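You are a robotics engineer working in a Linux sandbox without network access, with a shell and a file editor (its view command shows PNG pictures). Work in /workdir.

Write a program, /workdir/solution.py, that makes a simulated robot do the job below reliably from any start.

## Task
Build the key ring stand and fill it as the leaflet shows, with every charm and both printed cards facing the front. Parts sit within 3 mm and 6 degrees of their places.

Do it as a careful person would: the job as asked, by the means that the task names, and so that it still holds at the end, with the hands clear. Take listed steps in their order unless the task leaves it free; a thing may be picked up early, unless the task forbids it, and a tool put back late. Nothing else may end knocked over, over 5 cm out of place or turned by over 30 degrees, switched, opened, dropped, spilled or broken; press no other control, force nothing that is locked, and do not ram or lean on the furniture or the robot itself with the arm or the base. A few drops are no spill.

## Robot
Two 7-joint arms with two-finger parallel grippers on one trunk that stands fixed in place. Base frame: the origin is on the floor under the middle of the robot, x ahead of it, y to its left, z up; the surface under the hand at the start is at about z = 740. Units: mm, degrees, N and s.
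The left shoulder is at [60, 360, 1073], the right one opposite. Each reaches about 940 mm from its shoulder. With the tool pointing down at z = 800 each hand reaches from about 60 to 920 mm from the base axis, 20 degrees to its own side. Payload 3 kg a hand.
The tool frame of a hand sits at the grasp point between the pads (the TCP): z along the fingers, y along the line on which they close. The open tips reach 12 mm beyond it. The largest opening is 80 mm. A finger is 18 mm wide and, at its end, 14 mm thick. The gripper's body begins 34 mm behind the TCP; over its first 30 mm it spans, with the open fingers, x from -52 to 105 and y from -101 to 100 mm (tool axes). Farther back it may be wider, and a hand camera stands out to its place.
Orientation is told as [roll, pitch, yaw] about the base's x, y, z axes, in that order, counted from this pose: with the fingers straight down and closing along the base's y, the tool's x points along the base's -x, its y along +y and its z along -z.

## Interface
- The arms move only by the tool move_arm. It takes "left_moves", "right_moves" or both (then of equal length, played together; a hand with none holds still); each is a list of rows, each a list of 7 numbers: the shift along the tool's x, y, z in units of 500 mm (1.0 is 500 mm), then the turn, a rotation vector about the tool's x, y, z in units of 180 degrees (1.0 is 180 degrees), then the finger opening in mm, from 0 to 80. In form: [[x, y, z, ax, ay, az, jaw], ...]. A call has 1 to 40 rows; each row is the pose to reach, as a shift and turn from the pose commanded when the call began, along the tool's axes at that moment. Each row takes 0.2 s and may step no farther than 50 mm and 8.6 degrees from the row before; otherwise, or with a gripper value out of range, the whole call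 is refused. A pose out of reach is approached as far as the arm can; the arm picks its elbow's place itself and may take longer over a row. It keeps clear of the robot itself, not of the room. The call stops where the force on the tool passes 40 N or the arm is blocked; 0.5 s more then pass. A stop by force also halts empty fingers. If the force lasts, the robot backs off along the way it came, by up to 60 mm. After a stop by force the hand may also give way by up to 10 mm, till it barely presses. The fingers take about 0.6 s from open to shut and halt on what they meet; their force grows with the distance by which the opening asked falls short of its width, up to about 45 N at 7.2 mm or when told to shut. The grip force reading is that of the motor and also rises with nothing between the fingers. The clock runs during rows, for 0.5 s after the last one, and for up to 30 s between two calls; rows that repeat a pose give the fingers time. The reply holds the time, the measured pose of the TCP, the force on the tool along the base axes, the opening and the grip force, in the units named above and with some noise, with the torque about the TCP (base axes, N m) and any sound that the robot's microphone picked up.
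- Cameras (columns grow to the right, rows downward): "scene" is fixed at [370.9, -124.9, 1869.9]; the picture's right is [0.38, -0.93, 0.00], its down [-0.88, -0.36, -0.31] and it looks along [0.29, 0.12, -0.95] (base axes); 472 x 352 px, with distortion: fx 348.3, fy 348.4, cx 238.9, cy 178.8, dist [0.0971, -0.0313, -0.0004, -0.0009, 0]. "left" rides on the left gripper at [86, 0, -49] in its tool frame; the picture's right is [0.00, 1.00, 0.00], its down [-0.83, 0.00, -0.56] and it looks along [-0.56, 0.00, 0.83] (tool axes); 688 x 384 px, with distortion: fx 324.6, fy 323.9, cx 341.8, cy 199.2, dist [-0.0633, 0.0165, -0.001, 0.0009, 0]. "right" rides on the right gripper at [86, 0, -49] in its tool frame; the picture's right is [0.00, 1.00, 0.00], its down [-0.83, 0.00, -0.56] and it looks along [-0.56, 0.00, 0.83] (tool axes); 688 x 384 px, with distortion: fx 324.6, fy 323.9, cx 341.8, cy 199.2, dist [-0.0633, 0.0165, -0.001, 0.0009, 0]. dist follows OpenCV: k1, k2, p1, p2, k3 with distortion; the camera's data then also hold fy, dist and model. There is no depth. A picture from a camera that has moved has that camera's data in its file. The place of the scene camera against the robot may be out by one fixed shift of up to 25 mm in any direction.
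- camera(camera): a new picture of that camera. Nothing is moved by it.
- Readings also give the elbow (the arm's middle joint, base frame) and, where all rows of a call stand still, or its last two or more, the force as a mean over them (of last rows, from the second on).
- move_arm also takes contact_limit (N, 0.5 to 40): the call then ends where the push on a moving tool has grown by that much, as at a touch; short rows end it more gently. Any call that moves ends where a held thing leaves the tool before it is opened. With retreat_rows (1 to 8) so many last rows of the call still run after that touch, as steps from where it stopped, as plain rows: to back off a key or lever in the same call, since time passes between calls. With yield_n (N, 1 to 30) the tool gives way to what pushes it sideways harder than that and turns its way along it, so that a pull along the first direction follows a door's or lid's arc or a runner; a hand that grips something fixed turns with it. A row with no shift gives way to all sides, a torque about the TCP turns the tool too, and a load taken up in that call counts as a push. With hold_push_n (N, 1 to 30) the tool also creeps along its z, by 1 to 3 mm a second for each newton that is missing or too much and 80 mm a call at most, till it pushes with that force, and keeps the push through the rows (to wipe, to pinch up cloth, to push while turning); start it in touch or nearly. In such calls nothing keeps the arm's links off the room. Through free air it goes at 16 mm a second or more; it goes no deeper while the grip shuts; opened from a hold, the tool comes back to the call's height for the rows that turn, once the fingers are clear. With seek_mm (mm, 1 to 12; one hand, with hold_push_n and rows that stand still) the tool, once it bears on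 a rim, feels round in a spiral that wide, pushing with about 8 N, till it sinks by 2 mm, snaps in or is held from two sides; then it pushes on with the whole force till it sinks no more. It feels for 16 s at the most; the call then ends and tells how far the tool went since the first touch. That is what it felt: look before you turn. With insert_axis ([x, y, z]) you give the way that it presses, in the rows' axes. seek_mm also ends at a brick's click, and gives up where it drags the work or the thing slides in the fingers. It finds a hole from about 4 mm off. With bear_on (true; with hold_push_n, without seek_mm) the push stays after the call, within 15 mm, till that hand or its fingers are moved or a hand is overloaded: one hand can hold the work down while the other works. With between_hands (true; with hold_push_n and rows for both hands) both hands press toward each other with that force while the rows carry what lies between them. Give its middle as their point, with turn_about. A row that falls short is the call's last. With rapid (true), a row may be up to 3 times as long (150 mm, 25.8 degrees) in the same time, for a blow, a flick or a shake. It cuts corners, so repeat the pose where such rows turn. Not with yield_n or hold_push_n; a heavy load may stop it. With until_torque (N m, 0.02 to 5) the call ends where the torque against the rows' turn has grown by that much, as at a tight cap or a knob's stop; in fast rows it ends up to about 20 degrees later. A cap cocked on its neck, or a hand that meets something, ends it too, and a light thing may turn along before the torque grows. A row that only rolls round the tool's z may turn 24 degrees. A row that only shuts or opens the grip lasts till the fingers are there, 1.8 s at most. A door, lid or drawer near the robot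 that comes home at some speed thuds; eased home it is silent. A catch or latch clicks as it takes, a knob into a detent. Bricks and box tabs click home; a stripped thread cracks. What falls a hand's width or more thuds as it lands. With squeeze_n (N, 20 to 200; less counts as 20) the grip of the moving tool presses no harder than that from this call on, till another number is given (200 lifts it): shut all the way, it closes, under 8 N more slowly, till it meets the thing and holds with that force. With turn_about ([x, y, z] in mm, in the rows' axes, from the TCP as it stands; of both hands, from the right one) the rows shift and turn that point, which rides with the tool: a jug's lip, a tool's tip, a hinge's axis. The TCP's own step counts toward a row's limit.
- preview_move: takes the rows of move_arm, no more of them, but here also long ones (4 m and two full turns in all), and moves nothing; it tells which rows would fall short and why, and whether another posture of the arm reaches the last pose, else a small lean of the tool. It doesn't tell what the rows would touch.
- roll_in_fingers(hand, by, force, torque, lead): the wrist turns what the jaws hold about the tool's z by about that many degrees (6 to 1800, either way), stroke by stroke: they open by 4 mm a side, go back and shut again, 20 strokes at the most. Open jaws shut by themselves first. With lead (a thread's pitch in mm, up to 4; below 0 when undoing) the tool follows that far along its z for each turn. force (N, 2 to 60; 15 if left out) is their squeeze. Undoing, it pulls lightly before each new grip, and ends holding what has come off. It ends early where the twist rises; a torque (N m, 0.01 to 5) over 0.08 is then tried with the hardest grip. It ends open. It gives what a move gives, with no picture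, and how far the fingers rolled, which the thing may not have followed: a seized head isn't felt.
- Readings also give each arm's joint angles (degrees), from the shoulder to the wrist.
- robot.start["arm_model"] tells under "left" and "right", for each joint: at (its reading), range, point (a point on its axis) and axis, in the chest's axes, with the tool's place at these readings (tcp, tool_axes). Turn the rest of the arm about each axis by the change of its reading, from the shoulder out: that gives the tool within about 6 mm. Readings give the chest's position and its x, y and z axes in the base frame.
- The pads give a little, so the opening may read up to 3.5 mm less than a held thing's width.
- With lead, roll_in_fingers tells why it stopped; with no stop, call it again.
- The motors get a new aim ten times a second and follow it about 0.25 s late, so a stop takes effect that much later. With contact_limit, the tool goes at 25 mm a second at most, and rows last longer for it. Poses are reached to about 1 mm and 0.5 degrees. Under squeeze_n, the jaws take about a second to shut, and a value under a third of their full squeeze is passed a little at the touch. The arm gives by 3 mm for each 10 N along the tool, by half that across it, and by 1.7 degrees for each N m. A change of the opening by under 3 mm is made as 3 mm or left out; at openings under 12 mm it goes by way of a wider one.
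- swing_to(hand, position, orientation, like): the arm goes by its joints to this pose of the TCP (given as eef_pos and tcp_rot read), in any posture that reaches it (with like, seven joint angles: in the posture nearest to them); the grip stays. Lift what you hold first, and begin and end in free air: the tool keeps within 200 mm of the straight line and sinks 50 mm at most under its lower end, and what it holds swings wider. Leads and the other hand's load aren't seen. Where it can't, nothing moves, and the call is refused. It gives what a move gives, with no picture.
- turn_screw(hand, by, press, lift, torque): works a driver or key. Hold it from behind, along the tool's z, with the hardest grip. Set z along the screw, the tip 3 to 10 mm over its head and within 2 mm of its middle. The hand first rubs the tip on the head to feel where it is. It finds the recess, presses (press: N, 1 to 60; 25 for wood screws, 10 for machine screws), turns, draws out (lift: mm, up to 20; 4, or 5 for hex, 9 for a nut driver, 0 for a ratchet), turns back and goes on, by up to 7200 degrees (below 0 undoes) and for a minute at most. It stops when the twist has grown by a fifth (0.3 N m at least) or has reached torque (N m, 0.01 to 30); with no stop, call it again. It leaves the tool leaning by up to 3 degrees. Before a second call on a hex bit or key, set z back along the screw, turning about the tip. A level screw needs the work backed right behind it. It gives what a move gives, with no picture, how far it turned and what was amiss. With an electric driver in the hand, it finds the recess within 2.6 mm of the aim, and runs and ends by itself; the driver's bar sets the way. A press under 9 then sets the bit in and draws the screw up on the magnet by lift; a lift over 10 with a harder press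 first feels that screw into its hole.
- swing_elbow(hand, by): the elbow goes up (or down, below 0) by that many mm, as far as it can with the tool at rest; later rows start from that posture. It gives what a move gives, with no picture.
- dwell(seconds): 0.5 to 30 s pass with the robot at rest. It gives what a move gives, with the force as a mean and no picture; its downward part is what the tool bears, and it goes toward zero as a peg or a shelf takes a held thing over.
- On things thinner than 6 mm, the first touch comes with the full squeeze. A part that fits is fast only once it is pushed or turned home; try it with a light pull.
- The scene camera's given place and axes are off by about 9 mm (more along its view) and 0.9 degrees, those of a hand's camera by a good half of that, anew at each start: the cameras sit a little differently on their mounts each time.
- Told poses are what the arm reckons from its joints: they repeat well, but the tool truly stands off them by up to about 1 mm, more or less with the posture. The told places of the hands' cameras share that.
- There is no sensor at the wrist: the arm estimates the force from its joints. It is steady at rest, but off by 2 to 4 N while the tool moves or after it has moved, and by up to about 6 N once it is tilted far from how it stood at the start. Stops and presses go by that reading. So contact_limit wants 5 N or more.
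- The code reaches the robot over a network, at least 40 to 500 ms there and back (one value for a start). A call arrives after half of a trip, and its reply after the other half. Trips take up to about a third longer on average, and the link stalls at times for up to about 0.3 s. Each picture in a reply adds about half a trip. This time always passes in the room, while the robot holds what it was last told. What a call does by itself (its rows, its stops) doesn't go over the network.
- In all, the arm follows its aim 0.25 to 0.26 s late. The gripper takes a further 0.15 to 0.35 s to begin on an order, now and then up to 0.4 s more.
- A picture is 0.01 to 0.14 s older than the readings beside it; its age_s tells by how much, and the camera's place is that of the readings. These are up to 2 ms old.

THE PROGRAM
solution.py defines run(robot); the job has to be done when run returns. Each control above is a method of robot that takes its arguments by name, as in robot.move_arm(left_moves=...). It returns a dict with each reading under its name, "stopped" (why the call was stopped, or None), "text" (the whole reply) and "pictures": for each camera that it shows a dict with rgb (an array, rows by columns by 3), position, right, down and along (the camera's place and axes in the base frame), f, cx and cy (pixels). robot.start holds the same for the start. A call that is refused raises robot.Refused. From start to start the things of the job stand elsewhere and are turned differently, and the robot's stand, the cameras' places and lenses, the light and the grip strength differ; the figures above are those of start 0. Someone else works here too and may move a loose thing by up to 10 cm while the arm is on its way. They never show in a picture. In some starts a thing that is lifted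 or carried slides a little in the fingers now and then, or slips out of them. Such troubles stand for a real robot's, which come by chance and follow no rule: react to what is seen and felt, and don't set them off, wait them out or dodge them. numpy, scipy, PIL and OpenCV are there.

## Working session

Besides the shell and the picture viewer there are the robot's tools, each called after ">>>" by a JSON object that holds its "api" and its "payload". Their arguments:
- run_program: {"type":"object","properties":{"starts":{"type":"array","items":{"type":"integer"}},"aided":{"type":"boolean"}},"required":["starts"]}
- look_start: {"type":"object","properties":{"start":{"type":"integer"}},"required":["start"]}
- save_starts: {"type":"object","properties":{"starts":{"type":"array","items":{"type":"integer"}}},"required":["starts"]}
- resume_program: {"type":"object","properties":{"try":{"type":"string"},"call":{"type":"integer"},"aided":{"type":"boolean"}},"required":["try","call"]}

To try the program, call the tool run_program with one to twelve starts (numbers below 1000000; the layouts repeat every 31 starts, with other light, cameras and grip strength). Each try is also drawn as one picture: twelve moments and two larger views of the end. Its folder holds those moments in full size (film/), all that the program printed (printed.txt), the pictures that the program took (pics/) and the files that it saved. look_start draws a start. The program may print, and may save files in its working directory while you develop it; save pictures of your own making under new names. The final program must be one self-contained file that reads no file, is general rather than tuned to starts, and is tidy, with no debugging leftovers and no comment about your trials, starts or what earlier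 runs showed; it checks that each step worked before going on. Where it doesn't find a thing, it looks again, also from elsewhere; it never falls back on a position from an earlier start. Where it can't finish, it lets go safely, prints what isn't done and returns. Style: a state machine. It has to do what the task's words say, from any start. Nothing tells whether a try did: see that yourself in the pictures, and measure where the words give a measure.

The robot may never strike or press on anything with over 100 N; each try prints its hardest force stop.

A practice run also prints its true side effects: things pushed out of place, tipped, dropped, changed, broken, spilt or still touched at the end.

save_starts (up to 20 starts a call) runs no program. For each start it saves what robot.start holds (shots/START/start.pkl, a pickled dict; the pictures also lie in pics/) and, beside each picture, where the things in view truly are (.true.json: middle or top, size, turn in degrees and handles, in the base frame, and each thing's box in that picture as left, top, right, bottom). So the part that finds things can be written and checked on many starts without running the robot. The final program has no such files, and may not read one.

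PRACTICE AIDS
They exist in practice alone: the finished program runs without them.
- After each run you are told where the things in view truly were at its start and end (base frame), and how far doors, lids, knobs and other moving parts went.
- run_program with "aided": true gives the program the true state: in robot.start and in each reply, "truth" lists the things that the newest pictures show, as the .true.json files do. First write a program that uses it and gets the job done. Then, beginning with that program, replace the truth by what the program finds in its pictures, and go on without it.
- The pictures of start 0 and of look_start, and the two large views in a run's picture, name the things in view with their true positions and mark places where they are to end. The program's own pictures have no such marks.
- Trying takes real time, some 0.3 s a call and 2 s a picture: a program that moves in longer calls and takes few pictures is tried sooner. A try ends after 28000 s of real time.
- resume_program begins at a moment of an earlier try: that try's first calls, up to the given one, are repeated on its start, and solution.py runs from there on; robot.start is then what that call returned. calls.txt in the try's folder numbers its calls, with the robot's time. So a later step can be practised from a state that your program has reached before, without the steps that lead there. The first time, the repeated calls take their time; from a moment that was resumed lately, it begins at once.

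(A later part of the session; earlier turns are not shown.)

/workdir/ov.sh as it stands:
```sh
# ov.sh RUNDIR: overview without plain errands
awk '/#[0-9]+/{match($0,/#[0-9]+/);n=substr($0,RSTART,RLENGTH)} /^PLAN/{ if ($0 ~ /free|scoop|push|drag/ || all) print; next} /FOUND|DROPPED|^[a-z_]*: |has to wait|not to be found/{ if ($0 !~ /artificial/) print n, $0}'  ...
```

>>> {"api": "run_program", "payload": {"starts": [222,223,224,225,226,227,228,229,230,236,243,235]}}

```text
start 222: the program ran to its end; ended at 1253 s after 652 calls; force stops 0; side effects: none; picture: runs/049_start222/film.png
truly, at the start (base frame, mm): key ring stand base middle [717.0, 16.0, 759.0], turned 14.0 degrees; stepped side middle [795.0, -180.0, 802.0], turned -90.0 degrees; stepped side middle [795.0, -250.0, 802.0], turned -90.0 degrees; slotted rail middle [532.0, -166.0, 756.0], turned 90.0 degrees; slotted rail middle [629.0, -275.0, 761.0], turned -90.0 degrees; slotted rail middle [686.0, -275.0, 761.0], turned -90.0 degrees; carded pig key ring middle [659.0, 288.0, 791.0], turned -90.0 degrees; carded pig key ring middle [584.0, 352.0, 791.0], turned -90.0 degrees; carded pig key ring middle [734.0, 416.0, 791.0], turned -90.0 degrees; carded bear key ring middle [584.0, 224.0, 791.0], turned -90.0 degrees; carded bear key ring middle [734.0, 288.0, 791.0], turned -90.0 degrees; carded bear key ring middle [659.0, 416.0, 791.0], turned -90.0 degrees; carded cat key ring middle [584.0, 416.0, 791.0], turned -90.0 degrees; carded cat key ring middle [659.0, 224.0, 791.0], turned -90.0 degrees; carded cat key ring middle [734.0, 352.0, 791.0], turned -90.0 degrees; carded frog key ring middle [659.0, 352.0, 791.0], turned -90.0 degrees
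truly, at the end (base frame, mm): key ring stand base middle [678.0, 1.0, 759.0], turned -88.0 degrees; stepped side middle [675.0, 86.0, 802.0], turned -88.0 degrees; stepped side middle [681.0, -84.0, 802.0], turned -88.0 degrees; slotted rail middle [726.0, 3.0, 851.0], turned 92.0 degrees; slotted rail middle [630.0, 0.0, 795.0], turned -88.0 degrees; slotted rail middle [678.0, 2.0, 823.0], turned -88.0 degrees; carded pig key ring middle [715.0, 88.0, 885.0], turned -88.0 degrees; carded pig key ring middle [620.0, 84.0, 829.0], turned -88.0 degrees; carded pig key ring middle [668.0, 86.0, 857.0], turned -88.0 degrees; carded bear key ring middle [622.0, 29.0, 829.0], turned -88.0 degrees; carded bear key ring middle [718.0, 32.0, 885.0], turned -88.0 degrees; carded bear key ring middle [670.0, 30.0, 857.0], turned -88.0 degrees; carded cat key ring middle [624.0, -28.0, 829.0], turned -88.0 degrees; carded cat key ring middle [672.0, -28.0, 857.0], turned -88.0 degrees; carded cat key ring middle [720.0, -25.0, 885.0], turned -88.0 degrees; carded frog key ring middle [722.0, -82.0, 885.0], turned -88.0 degrees
take: stopped in row 5 (right hand): the held thing left the tool; the commanded pose is now the measured one
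FOUND rail fallen [ 686. -275.  762.] x [-1.    0.   -0.01] z [-0.01  0.    1.  ]
set_in: the yellow key ring in row 1 does not go in
set_in: stopped in row 11 (left hand): the held thing left the tool; the commanded pose is now the measured one
FOUND yellow fallen [686. 231. 767.] x [0.3  0.01 0.95] z [-0.95  0.07  0.3 ]
the stand is built and filled
END 1252.6

start 223: the program ran to its end; ended at 1092 s after 538 calls; force stops 0; side effects: none; picture: runs/049_start223/film.png
truly, at the start (base frame, mm): key ring stand base middle [733.0, -63.0, 759.0], turned -89.0 degrees; stepped side middle [795.0, -230.0, 802.0], turned -90.0 degrees; stepped side middle [795.0, -300.0, 802.0], turned -90.0 degrees; slotted rail middle [572.0, -325.0, 761.0], turned -90.0 degrees; slotted rail middle [629.0, -325.0, 761.0], turned -90.0 degrees; slotted rail middle [686.0, -325.0, 761.0], turned -90.0 degrees; carded pig key ring middle [659.0, 238.0, 791.0], turned -90.0 degrees; carded pig key ring middle [584.0, 302.0, 791.0], turned -90.0 degrees; carded pig key ring middle [734.0, 366.0, 791.0], turned -90.0 degrees; carded bear key ring middle [584.0, 174.0, 791.0], turned -90.0 degrees; carded bear key ring middle [734.0, 238.0, 791.0], turned -90.0 degrees; carded bear key ring middle [659.0, 366.0, 791.0], turned -90.0 degrees; carded cat key ring middle [584.0, 366.0, 791.0], turned -90.0 degrees; carded cat key ring middle [659.0, 174.0, 791.0], turned -90.0 degrees; carded cat key ring middle [734.0, 302.0, 791.0], turned -90.0 degrees; carded frog key ring middle [659.0, 302.0, 791.0], turned -90.0 degrees
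truly, at the end (base frame, mm): key ring stand base middle [665.0, -7.0, 759.0], turned -92.0 degrees; stepped side middle [662.0, -92.0, 802.0], turned -92.0 degrees; stepped side middle [668.0, 78.0, 802.0], turned -92.0 degrees; slotted rail middle [617.0, -5.0, 795.0], turned -92.0 degrees; slotted rail middle [665.0, -7.0, 823.0], turned -92.0 degrees; slotted rail middle [714.0, -8.0, 851.0], turned -92.0 degrees; carded pig key ring middle [710.0, 78.0, 885.0], turned -92.0 degrees; carded pig key ring middle [615.0, 81.0, 829.0], turned -92.0 degrees; carded pig key ring middle [663.0, 79.0, 857.0], turned -92.0 degrees; carded bear key ring middle [612.0, 24.0, 829.0], turned -92.0 degrees; carded bear key ring middle [708.0, 21.0, 885.0], turned -92.0 degrees; carded bear key ring middle [660.0, 21.0, 857.0], turned -92.0 degrees; carded cat key ring middle [609.0, -33.0, 829.0], turned -92.0 degrees; carded cat key ring middle [658.0, -34.0, 857.0], turned -92.0 degrees; carded cat key ring middle [706.0, -35.0, 885.0], turned -92.0 degrees; carded frog key ring middle [704.0, -93.0, 885.0], turned -92.0 degrees
set_in: stopped in row 6 (right hand): the held thing left the tool; the commanded pose is now the measured one
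FOUND side fallen [ 715. -149.  811.] x [ 0.97  0.02 -0.26] z [0.26 0.01 0.97]
set_in: stopped in row 8 (left hand): the held thing left the tool; the commanded pose is now the measured one
FOUND yellow fallen [678. 202. 789.] x [ 0.99 -0.01  0.11] z [-0.11 -0.01  0.99]
the stand is built and filled
END 1091.8

start 224: the program ran to its end; ended at 888 s after 528 calls; force stops 0; side effects: none; picture: runs/049_start224/film.png
truly, at the start (base frame, mm): key ring stand base middle [701.0, -18.0, 759.0], turned -164.0 degrees; stepped side middle [795.0, -230.0, 802.0], turned -90.0 degrees; stepped side middle [795.0, -300.0, 802.0], turned -90.0 degrees; slotted rail middle [572.0, -325.0, 761.0], turned -90.0 degrees; slotted rail middle [629.0, -325.0, 761.0], turned -90.0 degrees; slotted rail middle [677.0, -333.0, 761.0], turned -90.0 degrees; carded pig key ring middle [659.0, 238.0, 791.0], turned -90.0 degrees; carded pig key ring middle [584.0, 302.0, 791.0], turned -90.0 degrees; carded pig key ring middle [734.0, 366.0, 791.0], turned -90.0 degrees; carded bear key ring middle [584.0, 174.0, 791.0], turned -90.0 degrees; carded bear key ring middle [734.0, 238.0, 791.0], turned -90.0 degrees; carded bear key ring middle [659.0, 366.0, 791.0], turned -90.0 degrees; carded cat key ring middle [584.0, 366.0, 791.0], turned -90.0 degrees; carded cat key ring middle [659.0, 174.0, 791.0], turned -90.0 degrees; carded cat key ring middle [734.0, 302.0, 791.0], turned -90.0 degrees; carded frog key ring middle [659.0, 302.0, 791.0], turned -90.0 degrees
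truly, at the end (base frame, mm): key ring stand base middle [655.0, -6.0, 759.0], turned -87.0 degrees; stepped side middle [660.0, -91.0, 802.0], turned -87.0 degrees; stepped side middle [651.0, 79.0, 802.0], turned -87.0 degrees; slotted rail middle [608.0, -9.0, 795.0], turned -87.0 degrees; slotted rail middle [656.0, -6.0, 823.0], turned 93.0 degrees; slotted rail middle [704.0, -3.0, 851.0], turned -87.0 degrees; carded pig key ring middle [694.0, 82.0, 885.0], turned -87.0 degrees; carded pig key ring middle [597.0, 77.0, 829.0], turned -87.0 degrees; carded pig key ring middle [645.0, 79.0, 857.0], turned -87.0 degrees; carded bear key ring middle [600.0, 20.0, 829.0], turned -87.0 degrees; carded bear key ring middle [696.0, 24.0, 885.0], turned -87.0 degrees; carded bear key ring middle [648.0, 23.0, 857.0], turned -87.0 degrees; carded cat key ring middle [603.0, -37.0, 829.0], turned -87.0 degrees; carded cat key ring middle [698.0, -33.0, 885.0], turned -87.0 degrees; carded cat key ring middle [650.0, -34.0, 857.0], turned -87.0 degrees; carded frog key ring middle [701.0, -90.0, 885.0], turned -87.0 degrees
the stand is built and filled
END 887.5

start 225: the program ran to its end; ended at 969 s after 560 calls; force stops 0; side effects: none; picture: runs/049_start225/film.png
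truly, at the start (base frame, mm): key ring stand base middle [723.0, -91.0, 759.0], turned -97.0 degrees; stepped side middle [845.0, -280.0, 802.0], turned -90.0 degrees; stepped side middle [845.0, -350.0, 802.0], turned -90.0 degrees; slotted rail middle [613.0, -379.0, 761.0], turned -100.0 degrees; slotted rail middle [679.0, -375.0, 761.0], turned -90.0 degrees; slotted rail middle [736.0, -375.0, 761.0], turned -90.0 degrees; carded pig key ring middle [709.0, 188.0, 791.0], turned -90.0 degrees; carded pig key ring middle [634.0, 252.0, 791.0], turned -90.0 degrees; carded pig key ring middle [784.0, 316.0, 791.0], turned -90.0 degrees; carded bear key ring middle [634.0, 124.0, 791.0], turned -90.0 degrees; carded bear key ring middle [784.0, 188.0, 791.0], turned -90.0 degrees; carded bear key ring middle [709.0, 316.0, 791.0], turned -90.0 degrees; carded cat key ring middle [634.0, 316.0, 791.0], turned -90.0 degrees; carded cat key ring middle [709.0, 124.0, 791.0], turned -90.0 degrees; carded cat key ring middle [784.0, 252.0, 791.0], turned -90.0 degrees; carded frog key ring middle [709.0, 252.0, 791.0], turned -90.0 degrees
truly, at the end (base frame, mm): key ring stand base middle [673.0, -51.0, 759.0], turned -92.0 degrees; stepped side middle [671.0, -136.0, 802.0], turned -92.0 degrees; stepped side middle [675.0, 34.0, 802.0], turned -92.0 degrees; slotted rail middle [625.0, -50.0, 795.0], turned -92.0 degrees; slotted rail middle [673.0, -52.0, 823.0], turned 88.0 degrees; slotted rail middle [721.0, -53.0, 851.0], turned 89.0 degrees; carded pig key ring middle [718.0, 33.0, 885.0], turned -91.0 degrees; carded pig key ring middle [622.0, 36.0, 829.0], turned -92.0 degrees; carded pig key ring middle [668.0, 33.0, 857.0], turned -92.0 degrees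; carded bear key ring middle [619.0, -21.0, 829.0], turned -92.0 degrees; carded bear key ring middle [715.0, -24.0, 885.0], turned -91.0 degrees; carded bear key ring middle [667.0, -23.0, 857.0], turned -92.0 degrees; carded cat key ring middle [618.0, -78.0, 829.0], turned -92.0 degrees; carded cat key ring middle [665.0, -79.0, 857.0], turned -92.0 degrees; carded cat key ring middle [714.0, -81.0, 885.0], turned -91.0 degrees; carded frog key ring middle [712.0, -138.0, 885.0], turned -91.0 degrees
the stand is built and filled
END 969.0

start 226: the program ran to its end; ended at 854 s after 484 calls; force stops 0; side effects: none; picture: runs/049_start226/film.png
truly, at the start (base frame, mm): key ring stand base middle [735.0, -30.0, 759.0], turned -90.0 degrees; stepped side middle [795.0, -230.0, 802.0], turned -90.0 degrees; stepped side middle [795.0, -300.0, 802.0], turned -90.0 degrees; slotted rail middle [572.0, -325.0, 761.0], turned -90.0 degrees; slotted rail middle [629.0, -325.0, 761.0], turned -90.0 degrees; slotted rail middle [686.0, -295.0, 761.0], turned -94.0 degrees; carded pig key ring middle [659.0, 238.0, 791.0], turned -90.0 degrees; carded pig key ring middle [584.0, 302.0, 791.0], turned -90.0 degrees; carded pig key ring middle [734.0, 366.0, 791.0], turned -90.0 degrees; carded bear key ring middle [584.0, 174.0, 791.0], turned -90.0 degrees; carded bear key ring middle [734.0, 238.0, 791.0], turned -90.0 degrees; carded bear key ring middle [659.0, 366.0, 791.0], turned -90.0 degrees; carded cat key ring middle [584.0, 366.0, 791.0], turned -90.0 degrees; carded cat key ring middle [659.0, 174.0, 791.0], turned -90.0 degrees; carded cat key ring middle [734.0, 302.0, 791.0], turned -90.0 degrees; carded frog key ring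 middle [659.0, 302.0, 791.0], turned -90.0 degrees
truly, at the end (base frame, mm): key ring stand base middle [667.0, -6.0, 759.0], turned -93.0 degrees; stepped side middle [663.0, -92.0, 802.0], turned -93.0 degrees; stepped side middle [671.0, 79.0, 802.0], turned -93.0 degrees; slotted rail middle [667.0, -7.0, 823.0], turned -93.0 degrees; slotted rail middle [715.0, -8.0, 851.0], turned -93.0 degrees; slotted rail middle [619.0, -4.0, 795.0], turned 87.0 degrees; carded pig key ring middle [715.0, 77.0, 885.0], turned -93.0 degrees; carded pig key ring middle [616.0, 82.0, 829.0], turned -93.0 degrees; carded pig key ring middle [665.0, 79.0, 857.0], turned -93.0 degrees; carded bear key ring middle [614.0, 25.0, 829.0], turned -93.0 degrees; carded bear key ring middle [711.0, 20.0, 885.0], turned -93.0 degrees; carded bear key ring middle [662.0, 22.0, 857.0], turned -93.0 degrees; carded cat key ring middle [611.0, -32.0, 829.0], turned -93.0 degrees; carded cat key ring middle [659.0, -35.0, 857.0], turned -93.0 degrees; carded cat key ring middle [707.0, -37.0, 885.0], turned -93.0 degrees; carded frog key ring middle [705.0, -94.0, 885.0], turned -93.0 degrees
the stand is built and filled
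END 854.1

start 227: the program ran to its end; ended at 850 s after 518 calls; force stops 0; side effects: none; picture: runs/049_start227/film.png
truly, at the start (base frame, mm): key ring stand base middle [735.0, -30.0, 759.0], turned -90.0 degrees; stepped side middle [795.0, -230.0, 802.0], turned -90.0 degrees; stepped side middle [795.0, -300.0, 802.0], turned -90.0 degrees; slotted rail middle [567.0, -248.0, 761.0], turned 86.0 degrees; slotted rail middle [629.0, -325.0, 761.0], turned -90.0 degrees; slotted rail middle [680.0, -357.0, 761.0], turned 92.0 degrees; carded pig key ring middle [659.0, 238.0, 791.0], turned -90.0 degrees; carded pig key ring middle [584.0, 302.0, 791.0], turned -90.0 degrees; carded pig key ring middle [734.0, 366.0, 791.0], turned -90.0 degrees; carded bear key ring middle [584.0, 174.0, 791.0], turned -90.0 degrees; carded bear key ring middle [734.0, 238.0, 791.0], turned -90.0 degrees; carded bear key ring middle [659.0, 366.0, 791.0], turned -90.0 degrees; carded cat key ring middle [584.0, 366.0, 791.0], turned -90.0 degrees; carded cat key ring middle [659.0, 174.0, 791.0], turned -90.0 degrees; carded cat key ring middle [734.0, 302.0, 791.0], turned -90.0 degrees; carded frog key ring middle [659.0, 302.0, 791.0], turned -90.0 degrees
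truly, at the end (base frame, mm): key ring stand base middle [666.0, 4.0, 759.0], turned -92.0 degrees; stepped side middle [663.0, -81.0, 802.0], turned -92.0 degrees; stepped side middle [669.0, 89.0, 802.0], turned -92.0 degrees; slotted rail middle [617.0, 6.0, 795.0], turned 88.0 degrees; slotted rail middle [666.0, 4.0, 823.0], turned 88.0 degrees; slotted rail middle [714.0, 2.0, 851.0], turned -92.0 degrees; carded pig key ring middle [710.0, 88.0, 885.0], turned -92.0 degrees; carded pig key ring middle [615.0, 92.0, 829.0], turned -92.0 degrees; carded pig key ring middle [662.0, 90.0, 857.0], turned -92.0 degrees; carded bear key ring middle [613.0, 35.0, 829.0], turned -92.0 degrees; carded bear key ring middle [708.0, 31.0, 885.0], turned -92.0 degrees; carded bear key ring middle [660.0, 32.0, 857.0], turned -92.0 degrees; carded cat key ring middle [610.0, -22.0, 829.0], turned -92.0 degrees; carded cat key ring middle [659.0, -24.0, 857.0], turned -92.0 degrees; carded cat key ring middle [706.0, -26.0, 885.0], turned -92.0 degrees; carded frog key ring middle [704.0, -82.0, 885.0], turned -92.0 degrees
the stand is built and filled
END 850.0

start 228: the program ran to its end; ended at 714 s after 271 calls; force stops 0; side effects: di side1 is still touched; picture: runs/049_start228/film.png
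truly, at the start (base frame, mm): key ring stand base middle [705.0, -56.0, 759.0], turned 5.0 degrees; stepped side middle [795.0, -230.0, 802.0], turned -90.0 degrees; stepped side middle [795.0, -300.0, 802.0], turned -90.0 degrees; slotted rail middle [572.0, -325.0, 761.0], turned -90.0 degrees; slotted rail middle [629.0, -325.0, 761.0], turned -90.0 degrees; slotted rail middle [686.0, -325.0, 761.0], turned -90.0 degrees; carded pig key ring middle [659.0, 238.0, 791.0], turned -90.0 degrees; carded pig key ring middle [584.0, 302.0, 791.0], turned -90.0 degrees; carded pig key ring middle [734.0, 366.0, 791.0], turned -90.0 degrees; carded bear key ring middle [584.0, 174.0, 791.0], turned -90.0 degrees; carded bear key ring middle [734.0, 238.0, 791.0], turned -90.0 degrees; carded bear key ring middle [659.0, 366.0, 791.0], turned -90.0 degrees; carded cat key ring middle [584.0, 366.0, 791.0], turned -90.0 degrees; carded cat key ring middle [659.0, 174.0, 791.0], turned -90.0 degrees; carded cat key ring middle [734.0, 302.0, 791.0], turned -90.0 degrees; carded frog key ring middle [659.0, 302.0, 791.0], turned -90.0 degrees
truly, at the end (base frame, mm): key ring stand base middle [660.0, -8.0, 759.0], turned -92.0 degrees; stepped side middle [664.0, 77.0, 802.0], turned -93.0 degrees; stepped side middle [418.0, -327.0, 1035.0], turned 2.0 degrees; slotted rail middle [572.0, -325.0, 761.0], turned -90.0 degrees; slotted rail middle [629.0, -325.0, 761.0], turned -90.0 degrees; slotted rail middle [679.0, -323.0, 761.0], turned -93.0 degrees; carded pig key ring middle [659.0, 238.0, 791.0], turned -90.0 degrees; carded pig key ring middle [584.0, 302.0, 791.0], turned -90.0 degrees; carded pig key ring middle [734.0, 366.0, 791.0], turned -90.0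 degrees; carded bear key ring middle [583.0, 174.0, 791.0], turned -90.0 degrees; carded bear key ring middle [734.0, 238.0, 791.0], turned -90.0 degrees; carded bear key ring middle [659.0, 366.0, 791.0], turned -90.0 degrees; carded cat key ring middle [584.0, 366.0, 791.0], turned -90.0 degrees; carded cat key ring middle [658.0, 174.0, 791.0], turned -90.0 degrees; carded cat key ring middle [734.0, 302.0, 791.0], turned -90.0 degrees; carded frog key ring middle [659.0, 302.0, 791.0], turned -90.0 degrees
set_in: stopped in row 4 (right hand): the held thing left the tool; the commanded pose is now the measured one
FOUND side fallen [ 751. -388.  775.] x [ 1.    0.08 -0.03] z [ 0.08 -1.    0.  ]
hand_over: the hands cannot meet at the side
hand_over: the hands cannot meet at the side
hand_over: the hands cannot meet at the side
the side is not to be found
FOUND side fallen [ 795. -300.  802.] x [1. 0. 0.] z [-0.  0.  1.]
choose: no way to put in the right side
not done: right side, rail 1, rail 2, rail 3, sign, price card, white key ring in row 1, red key ring in row 1, yellow key ring in row 1, blue key ring in row 1, red key ring in row 2, red key ring in row 3, white key ring in row 3, white key ring in row 2, blue key ring in row 2, blue key ring in row 3, yellow key ring in row 3, yellow key ring in row 2
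END 713.7

start 229: the program ran to its end; ended at 801 s after 537 calls; force stops 0; side effects: none; picture: runs/049_start229/film.png
truly, at the start (base frame, mm): key ring stand base middle [728.0, -59.0, 759.0], turned 9.0 degrees; stepped side middle [795.0, -280.0, 802.0], turned -90.0 degrees; stepped side middle [795.0, -350.0, 802.0], turned -90.0 degrees; slotted rail middle [572.0, -375.0, 761.0], turned -90.0 degrees; slotted rail middle [629.0, -375.0, 761.0], turned -90.0 degrees; slotted rail middle [686.0, -375.0, 761.0], turned -90.0 degrees; carded pig key ring middle [659.0, 188.0, 791.0], turned -90.0 degrees; carded pig key ring middle [584.0, 252.0, 791.0], turned -90.0 degrees; carded pig key ring middle [734.0, 316.0, 791.0], turned -90.0 degrees; carded bear key ring middle [584.0, 124.0, 791.0], turned -90.0 degrees; carded bear key ring middle [734.0, 188.0, 791.0], turned -90.0 degrees; carded bear key ring middle [659.0, 316.0, 791.0], turned -90.0 degrees; carded cat key ring middle [584.0, 316.0, 791.0], turned -90.0 degrees; carded cat key ring middle [659.0, 124.0, 791.0], turned -90.0 degrees; carded cat key ring middle [734.0, 252.0, 791.0], turned -90.0 degrees; carded frog key ring middle [659.0, 252.0, 791.0], turned -90.0 degrees
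truly, at the end (base frame, mm): key ring stand base middle [659.0, -56.0, 759.0], turned -92.0 degrees; stepped side middle [661.0, 29.0, 802.0], turned -92.0 degrees; stepped side middle [656.0, -141.0, 802.0], turned -92.0 degrees; slotted rail middle [659.0, -56.0, 823.0], turned -92.0 degrees; slotted rail middle [707.0, -57.0, 851.0], turned -92.0 degrees; slotted rail middle [611.0, -55.0, 795.0], turned -92.0 degrees; carded pig key ring middle [703.0, 28.0, 885.0], turned -92.0 degrees; carded pig key ring middle [608.0, 31.0, 829.0], turned -92.0 degrees; carded pig key ring middle [654.0, 29.0, 857.0], turned -92.0 degrees; carded bear key ring middle [605.0, -26.0, 829.0], turned -92.0 degrees; carded bear key ring middle [701.0, -29.0, 885.0], turned -92.0 degrees; carded bear key ring middle [653.0, -28.0, 857.0], turned -92.0 degrees; carded cat key ring middle [604.0, -83.0, 829.0], turned -92.0 degrees; carded cat key ring middle [651.0, -85.0, 857.0], turned -92.0 degrees; carded cat key ring middle [699.0, -86.0, 885.0], turned -92.0 degrees; carded frog key ring middle [698.0, -143.0, 885.0], turned -92.0 degrees
the stand is built and filled
END 801.4

start 230: the program ran to its end; ended at 1061 s after 573 calls; force stops 0; side effects: none; picture: runs/049_start230/film.png
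truly, at the start (base frame, mm): key ring stand base middle [768.0, -1.0, 759.0], turned 173.0 degrees; stepped side middle [845.0, -180.0, 802.0], turned -90.0 degrees; stepped side middle [845.0, -250.0, 802.0], turned -90.0 degrees; slotted rail middle [617.0, -304.0, 761.0], turned -99.0 degrees; slotted rail middle [679.0, -275.0, 761.0], turned -90.0 degrees; slotted rail middle [736.0, -275.0, 761.0], turned -90.0 degrees; carded pig key ring middle [709.0, 288.0, 791.0], turned -90.0 degrees; carded pig key ring middle [634.0, 352.0, 791.0], turned -90.0 degrees; carded pig key ring middle [784.0, 416.0, 791.0], turned -90.0 degrees; carded bear key ring middle [634.0, 224.0, 791.0], turned -90.0 degrees; carded bear key ring middle [784.0, 288.0, 791.0], turned -90.0 degrees; carded bear key ring middle [709.0, 416.0, 791.0], turned -90.0 degrees; carded cat key ring middle [634.0, 416.0, 791.0], turned -90.0 degrees; carded cat key ring middle [709.0, 224.0, 791.0], turned -90.0 degrees; carded cat key ring middle [784.0, 352.0, 791.0], turned -90.0 degrees; carded frog key ring middle [709.0, 352.0, 791.0], turned -90.0 degrees
truly, at the end (base frame, mm): key ring stand base middle [683.0, 0.0, 759.0], turned -89.0 degrees; stepped side middle [685.0, -85.0, 802.0], turned -89.0 degrees; stepped side middle [681.0, 85.0, 802.0], turned -89.0 degrees; slotted rail middle [634.0, -1.0, 795.0], turned -88.0 degrees; slotted rail middle [683.0, 1.0, 823.0], turned -88.0 degrees; slotted rail middle [731.0, 2.0, 851.0], turned -89.0 degrees; carded pig key ring middle [722.0, 87.0, 885.0], turned -89.0 degrees; carded pig key ring middle [625.0, 84.0, 829.0], turned -88.0 degrees; carded pig key ring middle [676.0, 86.0, 857.0], turned -88.0 degrees; carded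 bear key ring middle [627.0, 28.0, 829.0], turned -88.0 degrees; carded bear key ring middle [724.0, 31.0, 885.0], turned -89.0 degrees; carded bear key ring middle [675.0, 29.0, 857.0], turned -88.0 degrees; carded cat key ring middle [628.0, -29.0, 829.0], turned -88.0 degrees; carded cat key ring middle [677.0, -28.0, 857.0], turned -88.0 degrees; carded cat key ring middle [725.0, -28.0, 885.0], turned -89.0 degrees; carded frog key ring middle [727.0, -84.0, 885.0], turned -89.0 degrees
set_in: stopped in row 5 (right hand): the held thing left the tool; the commanded pose is now the measured one
FOUND rail fallen [ 626. -306.  761.] x [ 0.99 -0.16  0.01] z [-0.01  0.    1.  ]
the stand is built and filled
END 1060.5

start 236: the program ran to its end; ended at 1117 s after 684 calls; force stops 0; side effects: none; picture: runs/049_start236/film.png
truly, at the start (base frame, mm): key ring stand base middle [635.0, -62.0, 758.0], turned 0.0 degrees; stepped side middle [795.0, -280.0, 802.0], turned -90.0 degrees; stepped side middle [795.0, -350.0, 802.0], turned -90.0 degrees; slotted rail middle [572.0, -375.0, 761.0], turned -90.0 degrees; slotted rail middle [629.0, -375.0, 761.0], turned -90.0 degrees; slotted rail middle [686.0, -375.0, 761.0], turned -90.0 degrees; carded pig key ring middle [659.0, 188.0, 791.0], turned -90.0 degrees; carded pig key ring middle [584.0, 252.0, 791.0], turned -90.0 degrees; carded pig key ring middle [734.0, 316.0, 791.0], turned -90.0 degrees; carded bear key ring middle [584.0, 124.0, 791.0], turned -90.0 degrees; carded bear key ring middle [734.0, 188.0, 791.0], turned -90.0 degrees; carded bear key ring middle [659.0, 316.0, 791.0], turned -90.0 degrees; carded cat key ring middle [584.0, 316.0, 791.0], turned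 -90.0 degrees; carded cat key ring middle [659.0, 124.0, 791.0], turned -90.0 degrees; carded cat key ring middle [734.0, 252.0, 791.0], turned -90.0 degrees; carded frog key ring middle [659.0, 252.0, 791.0], turned -90.0 degrees
truly, at the end (base frame, mm): key ring stand base middle [656.0, -55.0, 759.0], turned -93.0 degrees; stepped side middle [660.0, 30.0, 802.0], turned -93.0 degrees; stepped side middle [652.0, -140.0, 802.0], turned -93.0 degrees; slotted rail middle [608.0, -53.0, 795.0], turned -93.0 degrees; slotted rail middle [656.0, -56.0, 823.0], turned 87.0 degrees; slotted rail middle [704.0, -58.0, 851.0], turned 88.0 degrees; carded pig key ring middle [703.0, 28.0, 885.0], turned -93.0 degrees; carded pig key ring middle [606.0, 32.0, 829.0], turned -93.0 degrees; carded pig key ring middle [654.0, 30.0, 857.0], turned -93.0 degrees; carded bear key ring middle [603.0, -24.0, 829.0], turned -93.0 degrees; carded bear key ring middle [700.0, -29.0, 885.0], turned -92.0 degrees; carded bear key ring middle [651.0, -27.0, 857.0], turned -93.0 degrees; carded cat key ring middle [600.0, -81.0, 829.0], turned -93.0 degrees; carded cat key ring middle [648.0, -84.0, 857.0], turned -93.0 degrees; carded cat key ring middle [696.0, -86.0, 885.0], turned -92.0 degrees; carded frog key ring middle [694.0, -143.0, 885.0], turned -92.0 degrees
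set_in: the sign does not go in
set_in: the white key ring in row 2 does not go in
set_in: the yellow key ring in row 2 does not go in
set_in: the yellow key ring in row 2 does not go in
the stand is built and filled
END 1117.3

start 243: the program ran to its end; ended at 912 s after 530 calls; force stops 0; side effects: none; picture: runs/049_start243/film.png
truly, at the start (base frame, mm): key ring stand base middle [685.0, -22.0, 759.0], turned 106.0 degrees; stepped side middle [795.0, -230.0, 802.0], turned -90.0 degrees; stepped side middle [795.0, -300.0, 802.0], turned -90.0 degrees; slotted rail middle [572.0, -325.0, 761.0], turned -90.0 degrees; slotted rail middle [617.0, -343.0, 761.0], turned 91.0 degrees; slotted rail middle [690.0, -366.0, 761.0], turned -90.0 degrees; carded pig key ring middle [659.0, 238.0, 791.0], turned -90.0 degrees; carded pig key ring middle [584.0, 302.0, 791.0], turned -90.0 degrees; carded pig key ring middle [734.0, 366.0, 791.0], turned -90.0 degrees; carded bear key ring middle [584.0, 174.0, 791.0], turned -90.0 degrees; carded bear key ring middle [734.0, 238.0, 791.0], turned -90.0 degrees; carded bear key ring middle [659.0, 366.0, 791.0], turned -90.0 degrees; carded cat key ring middle [584.0, 366.0, 791.0], turned -90.0 degrees; carded cat key ring middle [659.0, 174.0, 791.0], turned -90.0 degrees; carded cat key ring middle [734.0, 302.0, 791.0], turned -90.0 degrees; carded frog key ring middle [659.0, 302.0, 791.0], turned -90.0 degrees
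truly, at the end (base frame, mm): key ring stand base middle [662.0, -6.0, 759.0], turned -89.0 degrees; stepped side middle [664.0, -91.0, 802.0], turned -89.0 degrees; stepped side middle [660.0, 79.0, 802.0], turned -89.0 degrees; slotted rail middle [710.0, -5.0, 851.0], turned -89.0 degrees; slotted rail middle [662.0, -5.0, 823.0], turned 91.0 degrees; slotted rail middle [614.0, -7.0, 795.0], turned -89.0 degrees; carded pig key ring middle [703.0, 81.0, 885.0], turned -89.0 degrees; carded pig key ring middle [607.0, 78.0, 829.0], turned -89.0 degrees; carded pig key ring middle [655.0, 80.0, 857.0], turned -89.0 degrees; carded bear key ring middle [607.0, 22.0, 829.0], turned -89.0 degrees; carded bear key ring middle [703.0, 24.0, 885.0], turned -89.0 degrees; carded bear key ring middle [655.0, 24.0, 857.0], turned -89.0 degrees; carded cat key ring middle [608.0, -35.0, 829.0], turned -89.0 degrees; carded cat key ring middle [656.0, -34.0, 857.0], turned -89.0 degrees; carded cat key ring middle [704.0, -33.0, 885.0], turned -89.0 degrees; carded frog key ring middle [706.0, -90.0, 885.0], turned -89.0 degrees
the stand is built and filled
END 911.8

start 235: the program ran to its end; ended at 1045 s after 532 calls; force stops 0; side effects: none; picture: runs/049_start235/film.png
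truly, at the start (base frame, mm): key ring stand base middle [741.0, 14.0, 759.0], turned -103.0 degrees; stepped side middle [845.0, -180.0, 802.0], turned -90.0 degrees; stepped side middle [845.0, -250.0, 802.0], turned -90.0 degrees; slotted rail middle [608.0, -310.0, 761.0], turned -81.0 degrees; slotted rail middle [679.0, -275.0, 761.0], turned -90.0 degrees; slotted rail middle [736.0, -275.0, 761.0], turned -90.0 degrees; carded pig key ring middle [709.0, 288.0, 791.0], turned -90.0 degrees; carded pig key ring middle [634.0, 352.0, 791.0], turned -90.0 degrees; carded pig key ring middle [784.0, 416.0, 791.0], turned -90.0 degrees; carded bear key ring middle [634.0, 224.0, 791.0], turned -90.0 degrees; carded bear key ring middle [784.0, 288.0, 791.0], turned -90.0 degrees; carded bear key ring middle [709.0, 416.0, 791.0], turned -90.0 degrees; carded cat key ring middle [634.0, 416.0, 791.0], turned -90.0 degrees; carded cat key ring middle [709.0, 224.0, 791.0], turned -90.0 degrees; carded cat key ring middle [784.0, 352.0, 791.0], turned -90.0 degrees; carded frog key ring middle [709.0, 352.0, 791.0], turned -90.0 degrees
truly, at the end (base frame, mm): key ring stand base middle [689.0, 0.0, 759.0], turned -92.0 degrees; stepped side middle [686.0, -86.0, 802.0], turned -92.0 degrees; stepped side middle [692.0, 85.0, 802.0], turned -92.0 degrees; slotted rail middle [641.0, 2.0, 795.0], turned -92.0 degrees; slotted rail middle [689.0, 0.0, 823.0], turned -92.0 degrees; slotted rail middle [738.0, -2.0, 851.0], turned -92.0 degrees; carded pig key ring middle [734.0, 84.0, 885.0], turned -92.0 degrees; carded pig key ring middle [638.0, 88.0, 829.0], turned -92.0 degrees; carded pig key ring middle [685.0, 85.0, 857.0], turned -92.0 degrees;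 carded bear key ring middle [636.0, 31.0, 829.0], turned -92.0 degrees; carded bear key ring middle [732.0, 27.0, 885.0], turned -92.0 degrees; carded bear key ring middle [683.0, 29.0, 857.0], turned -92.0 degrees; carded cat key ring middle [633.0, -26.0, 829.0], turned -92.0 degrees; carded cat key ring middle [681.0, -29.0, 857.0], turned -92.0 degrees; carded cat key ring middle [730.0, -30.0, 885.0], turned -92.0 degrees; carded frog key ring middle [729.0, -87.0, 885.0], turned -92.0 degrees
the stand is built and filled
END 1044.9
```

```bash
cd /workdir && sh ov.sh runs/049_start228 | cut -c1-170; grep -v "fit \|support\| cam " runs/049_start228/trace.txt | awk '/FOUND side fallen \[ 751/{f=1} f' | cut -c1-150 | sed 's/  */ /g' | head -70
```

```text
PLAN @44 right side -> drag [-2. 0. 40.] [ 0. 0. -1.] 9
#90 set_in: stopped in row 4 (right hand): the held thing left the tool; the commanded pose is now the measured one
#102 FOUND side fallen [ 751. -388. 775.] x [ 1. 0.08 -0.03] z [ 0.08 -1. 0. ]
PLAN @102 right side -> free [ 733. -371. 785.] [-0.03 -0.01 -1. ] [-17. 9. 15.] [-0. -1. 0.] 54.0
PLAN @108 left side -> free [46. 0. -1.] [-0.5 0. 0.87] 9.0
#109 hand_over: the hands cannot meet at the side
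PLAN @109 left side -> free [46. 0. -1.] [-0.5 0. 0.87] 9.0
#109 hand_over: the hands cannot meet at the side
PLAN @109 left side -> free [ 30. 0. -13.] [-0.71 0. 0.71] 9.0
#109 hand_over: the hands cannot meet at the side
#269 the side is not to be found
#269 FOUND side fallen [ 795. -300. 802.] x [1. 0. 0.] z [-0. 0. 1.]
#269 choose: no way to put in the right side
FOUND side fallen [ 751. -388. 775.] x [ 1. 0.08 -0.03] z [ 0.08 -1. 0. ]
 [choose]
PLAN @102 right side -> free [ 733. -371. 785.] [-0.03 -0.01 -1. ] [-17. 9. 15.] [-0. -1. 0.] 54.0
 [pick_up]
 #103 176s move r n5 [ 733.9 -370.7 815.6] e [-0.3 -0.3 0.2 0. 0.1 0.1] F [ 0.1 0.2 -0.1] gap 65.5 0.1 
 #104 178s dwel r n0 [ 733.9 -370.7 815.7] e [-0.3 -0.3 0.3 0. 0.1 0.1] F [ 0.1 0.2 -0.1] gap 65.5 0.0 
 #106 180s move r n5 [ 733.3 -370.7 785. ] e [ 0.1 -0.1 -0.4 0. 0.1 0.1] F [ 0.1 -1.1 0.2] gap 65.5 0.0 
 #107 181s move r n1 [ 733.3 -370.6 785.2] e [ 0.1 -0. -0.2 0.1 -0. 0.1] F [-0.1 -1.2 0.2] gap 53.2 33.1 
 #108 183s move r n5 [ 733.1 -370.6 813.4] e [-0.1 -0. -0. 0. 0.1 0.1] F [ 0.4 -1. 0.1] gap 53.2 33.2 
 [regrip]
PLAN @108 left side -> free [46. 0. -1.] [-0.5 0. 0.87] 9.0
 [hand_over]
 #109 190s move r n25 [ 640.1 -239.6 1060.7] e [ 0.1 0.4 0.7 -0.1 -0. 0.5] F [ 1.4 -0.3 -0.8] gap 53.2 33.3 
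hand_over: the hands cannot meet at the side
 [regrip]
PLAN @109 left side -> free [46. 0. -1.] [-0.5 0. 0.87] 9.0
 [hand_over]
hand_over: the hands cannot meet at the side
 [regrip]
PLAN @109 left side -> free [ 30. 0. -13.] [-0.71 0. 0.71] 9.0
 [hand_over]
hand_over: the hands cannot meet at the side
 [set_down]
 #110 206s move r n13 [ 759.7 -409.9 782.4] e [ 0.5 0.6 0.3 -0.1 0.1 -0. ] F [ 0. -0.5 1.4] gap 53.2 32.2 
 #111 208s move r n8 [ 760.7 -410.8 781.4] e [ 1.5 -0.3 15.3 -0.2 -0.2 -0.1] F [-11.6 -0.3 29. ] gap 53.2 32.7 
 #112 210s move r n1 [ 761.2 -411.4 781.6] e [ 2. -0.9 15.5 -0.1 -0.2 -0.1] F [-0.2 -0.4 1.4] gap 66.1 0.1 
 #113 211s move r n3 [ 759.1 -410.4 795.9] e [-0.1 0. -0.2 0.1 0.1 -0.1] F [ 0.4 -0.1 0.8] gap 66.1 0.0 
 [recover]
 #114 216s move r n21 [ 742.2 -427.7 939.9] e [-0. 0. -0.1 -0.2 0.1 0.5] F [ 0.8 -0.4 -1.3] gap 52.8 33.0 
 #115 218s dwel r n0 [ 742.2 -427.3 940.2] e [-0. 0.4 0.2 -0.1 -0. 0.1] F [ 0. -0.5 -0.4] gap 52.8 32.7 
 #117 221s move r n12 [ 742.5 -428. 940. ] e [ 0.3 -0.3 0. 0.2 0.1 -0. ] F [ 0.9 -0.8 -0.1] gap 52.8 33.0 
 #118 222s dwel r n0 [ 742.4 -428.2 939.8] e [ 0.2 -0.5 -0.2 0.2 0.1 -0.1] F [ 0.6 -0.7 0.3] gap 52.8 32.6 
 #120 226s move r n12 [ 741.8 -427.2 939.9] e [-0.4 0.5 -0.1 -0.3 0. 0.1] F [ 0.4 -1.3 -1.4] gap 52.8 32.9 
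 #121 227s dwel r n0 [ 741.8 -427.4 940.1] e [-0.4 0.3 0.1 -0.3 0. -0. ] F [ 0.2 -1.2 -1.3] gap 52.8 33.0 
 #123 230s move r n12 [ 742.9 -427.8 940.1] e [ 0.7 -0.1 0.1 0.2 0. -0.3] F [-0.1 -0.1 -1.8] gap 52.8 32.8 
 #124 231s dwel r n0 [ 742.6 -428.2 940. ] e [ 0.4 -0.5 0. 0.2 0. -0.2] F [ 0.4 -0.1 -1. ] gap 52.8 33.1 
 #126 258s move r n33 [ 794.7 -300.2 940.1] e [-0.4 0.2 0.1 -0. 0.1 0.5] F [-0.2 -0.7 -1.5] gap 52.8 32.4 
 #127 259s dwel r n0 [ 794.7 -300.3 940.1] e [-0.4 0.1 0.1 -0.1 -0. 0.1] F [-1.1 -0.5 -1.2] gap 52.8 32.4 
 #129 262s move r n12 [ 794.9 -300.1 939.8] e [-0.2 0.3 -0.2 -0.1 -0. -0.2] F [ 1.5 -0.7 -0.3] gap 52.8 33.0 
 #130 263s dwel r n0 [ 795. -299.9 940.5] e [-0.1 0.5 0.5 -0.1 -0. 0.3] F [ 1.6 -0.9 -0.4] gap 52.8 33.2 
 #132 267s move r n12 [ 794.9 -300.8 939.5] e [-0.2 -0.4 -0.5 -0. 0.1 -0.2] F [ 0.4 -0.4 0.7] gap 52.8 33.3 
 #133 268s dwel r n0 [ 794.9 -300.8 939.6] e [-0.2 -0.4 -0.4 -0. 0.1 -0.3] F [ 0.5 -0.8 0.7] gap 52.8 32.5 
 #135 272s move r n12 [ 795.8 -299.8 939.6] e [ 0.7 0.6 -0.4 0.1 0.1 -0.2] F [ 1.2 -0.2 -0.2] gap 52.8 32.6 
 #136 273s dwel r n0 [ 795.8 -299.8 939.3] e [ 0.7 0.6 -0.7 0.1 0.1 0.3] F [ 1. -0.9 -0.1] gap 52.8 32.8 
 #138 295s move r n33 [ 599.4 -399.8 939.9] e [-0.6 0.2 -0.1 -0. -0.1 0.2] F [ 0.1 -0.2 0.1] gap 52.8 33.4 
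 #139 296s dwel r n0 [ 599.4 -399.8 939.8] e [-0.6 0.2 -0.2 -0.1 -0.2 -0.2] F [ 0.8 -1. -0.2] gap 52.8 33.1 
 #141 299s move r n12 [ 599.7 -399.9 940.3] e [-0.3 0.1 0.3 0.3 0. -0.4] F [0.3 1.5 0.3] gap 52.8 32.2 
 #142 300s dwel r n0 [ 599.6 -399.9 940.1] e [-0.4 0.1 0.1 0.4 -0.1 0.2] F [-0.7 0.3 0.6] gap 52.8 33.0 
 #144 304s move r n12 [ 600.6 -400.2 940.5] e [ 0.6 -0.2 0.5 0.1 0.1 -0.5] F [ 0. -0.5 -1.2] gap 52.8 33.0 
 #145 305s dwel r n0 [ 600.6 -400.2 940.3] e [ 0.6 -0.2 0.3 0.1 0.1 -0.1] F [ 0.4 -0.5 -0.5] gap 52.8 32.9 
 #147 308s move r n12 [ 600. -400. 939.5] e [ 0. 0. -0.5 -0.2 -0. -0.3] F [-0.6 0.3 -0.1] gap 52.8 32.4 
 #148 310s dwel r n0 [ 599.9 -400. 939.5] e [-0.1 0. -0.5 -0.2 -0. -0.3] F [-0.6 0.3 -0.2] gap 52.8 32.7 
 #150 340s move r n33 [ 599. -240.1 940.1] e [-1. -0.1 0.1 -0.1 0. 0.6] F [-0.4 -0.4 0.1] gap 52.8 33.0 
 #151 341s dwel r n0 [ 599. -240.1 939.9] e [-1. -0.1 -0.1 -0.1 0. 0.2] F [-0.6 -0.2 -0.4] gap 52.8 32.6 
 #153 344s move r n12 [ 600.3 -239.8 940.9] e [ 0.3 0.2 0.9 0.2 0.2 -0.4] F [-0.8 -1.2 -0.6] gap 52.8 32.7 
 #154 345s dwel r n0 [ 600.3 -239.6 940.5] e [0.3 0.4 0.5 0.2 0.2 0.2] F [-0.5 -1.2 -0.4] gap 52.8 32.6 
 #156 349s move r n12 [ 599.7 -240.7 939.9] e [-0.3 -0.7 -0.1 -0.1 -0.3 -0.5] F [ 0.7 -0.5 0.5] gap 52.8 32.8 
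 #157 350s dwel r n0 [ 599.7 -240.6 939.7] e [-0.3 -0.6 -0.3 -0. -0.3 -0.1] F [1.7 0.1 1.3] gap 52.8 32.9 
 #159 354s move r n12 [ 599.8 -239.5 940.1] e [-0.2 0.5 0.1 -0.1 0.2 -0.5] F [ 1.5 -0.4 -1.3] gap 52.8 32.4 
 #160 355s dwel r n0 [ 600.4 -239.8 940. ] e [ 0.4 0.2 0. -0.1 0.2 0.1] F [ 0.4 0.4 -0.7] gap 52.8 32.4 
 #162 387s move r n25 [ 639.6 -239.6 1060.2] e [-0.4 0.4 0.2 -0.1 -0.1 -0.3] F [ 0.1 1.1 -1.3] gap 52.8 32.9 
 #163 389s swin r n0 [ 439.7 -344.8 1059.9] e [-200.3 -104.8 -0.1 0. 0.2 -0.1] F [ 1.3 0.2 -1.1] gap 52.8 32.8 
 #164 392s move l n12 [600.4 -80.4 940.4] e [ 0.4 -0.4 0.4 0.1 0.3 0.1] F [-0.3 -0.2 -1.2] gap 13.6 0.1 
 #165 394s dwel l n0 [600.6 -80.5 939.9] e [ 0.6 -0.5 -0.1 0.1 0.2 0. ] F [ 0.1 -0.5 -1.5] gap 13.6 0.1 
 #167 397s move l n12 [599.5 -80.2 939.5] e [-0.5 -0.2 -0.5 0.1 -0.3 -0.2] F [-0.5 -1.9 -1.3] gap 13.6 0.1 
 #168 398s dwel l n0 [599.8 -80.2 939.8] e [-0.2 -0.2 -0.2 0. -0.2 0. ] F [-0.3 -1.8 -1. ] gap 13.6 0.0 
 #170 401s move l n9 [ 640. 240.7 1059.7] e [ 0. 0.7 -0.3 -0.3 0.2 -0.2] F [ 0. -1.8 -2.2] gap 13.6 0.2 
 #171 403s swin l n0 [ 439.3 344.9 1060.2] e [-200.7 104.9 0.2 -0. -0.2 -0.1] F [ 0.5 -0.6 -1.2] gap 13.6 0.1 
 #172 407s move l n15 [600.8 -79.3 938.8] e [ 0.8 0.7 -1.2 0.2 0.4 -0.1] F [-0.1 -0.6 0.1] gap 13.6 0.0 
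 #173 408s dwel l n0 [600.8 -79.5 938.7] e [ 0.8 0.5 -1.3 0.2 0.3 0. ] F [ 0.2 -0.4 0. ] gap 13.6 0.0 
```

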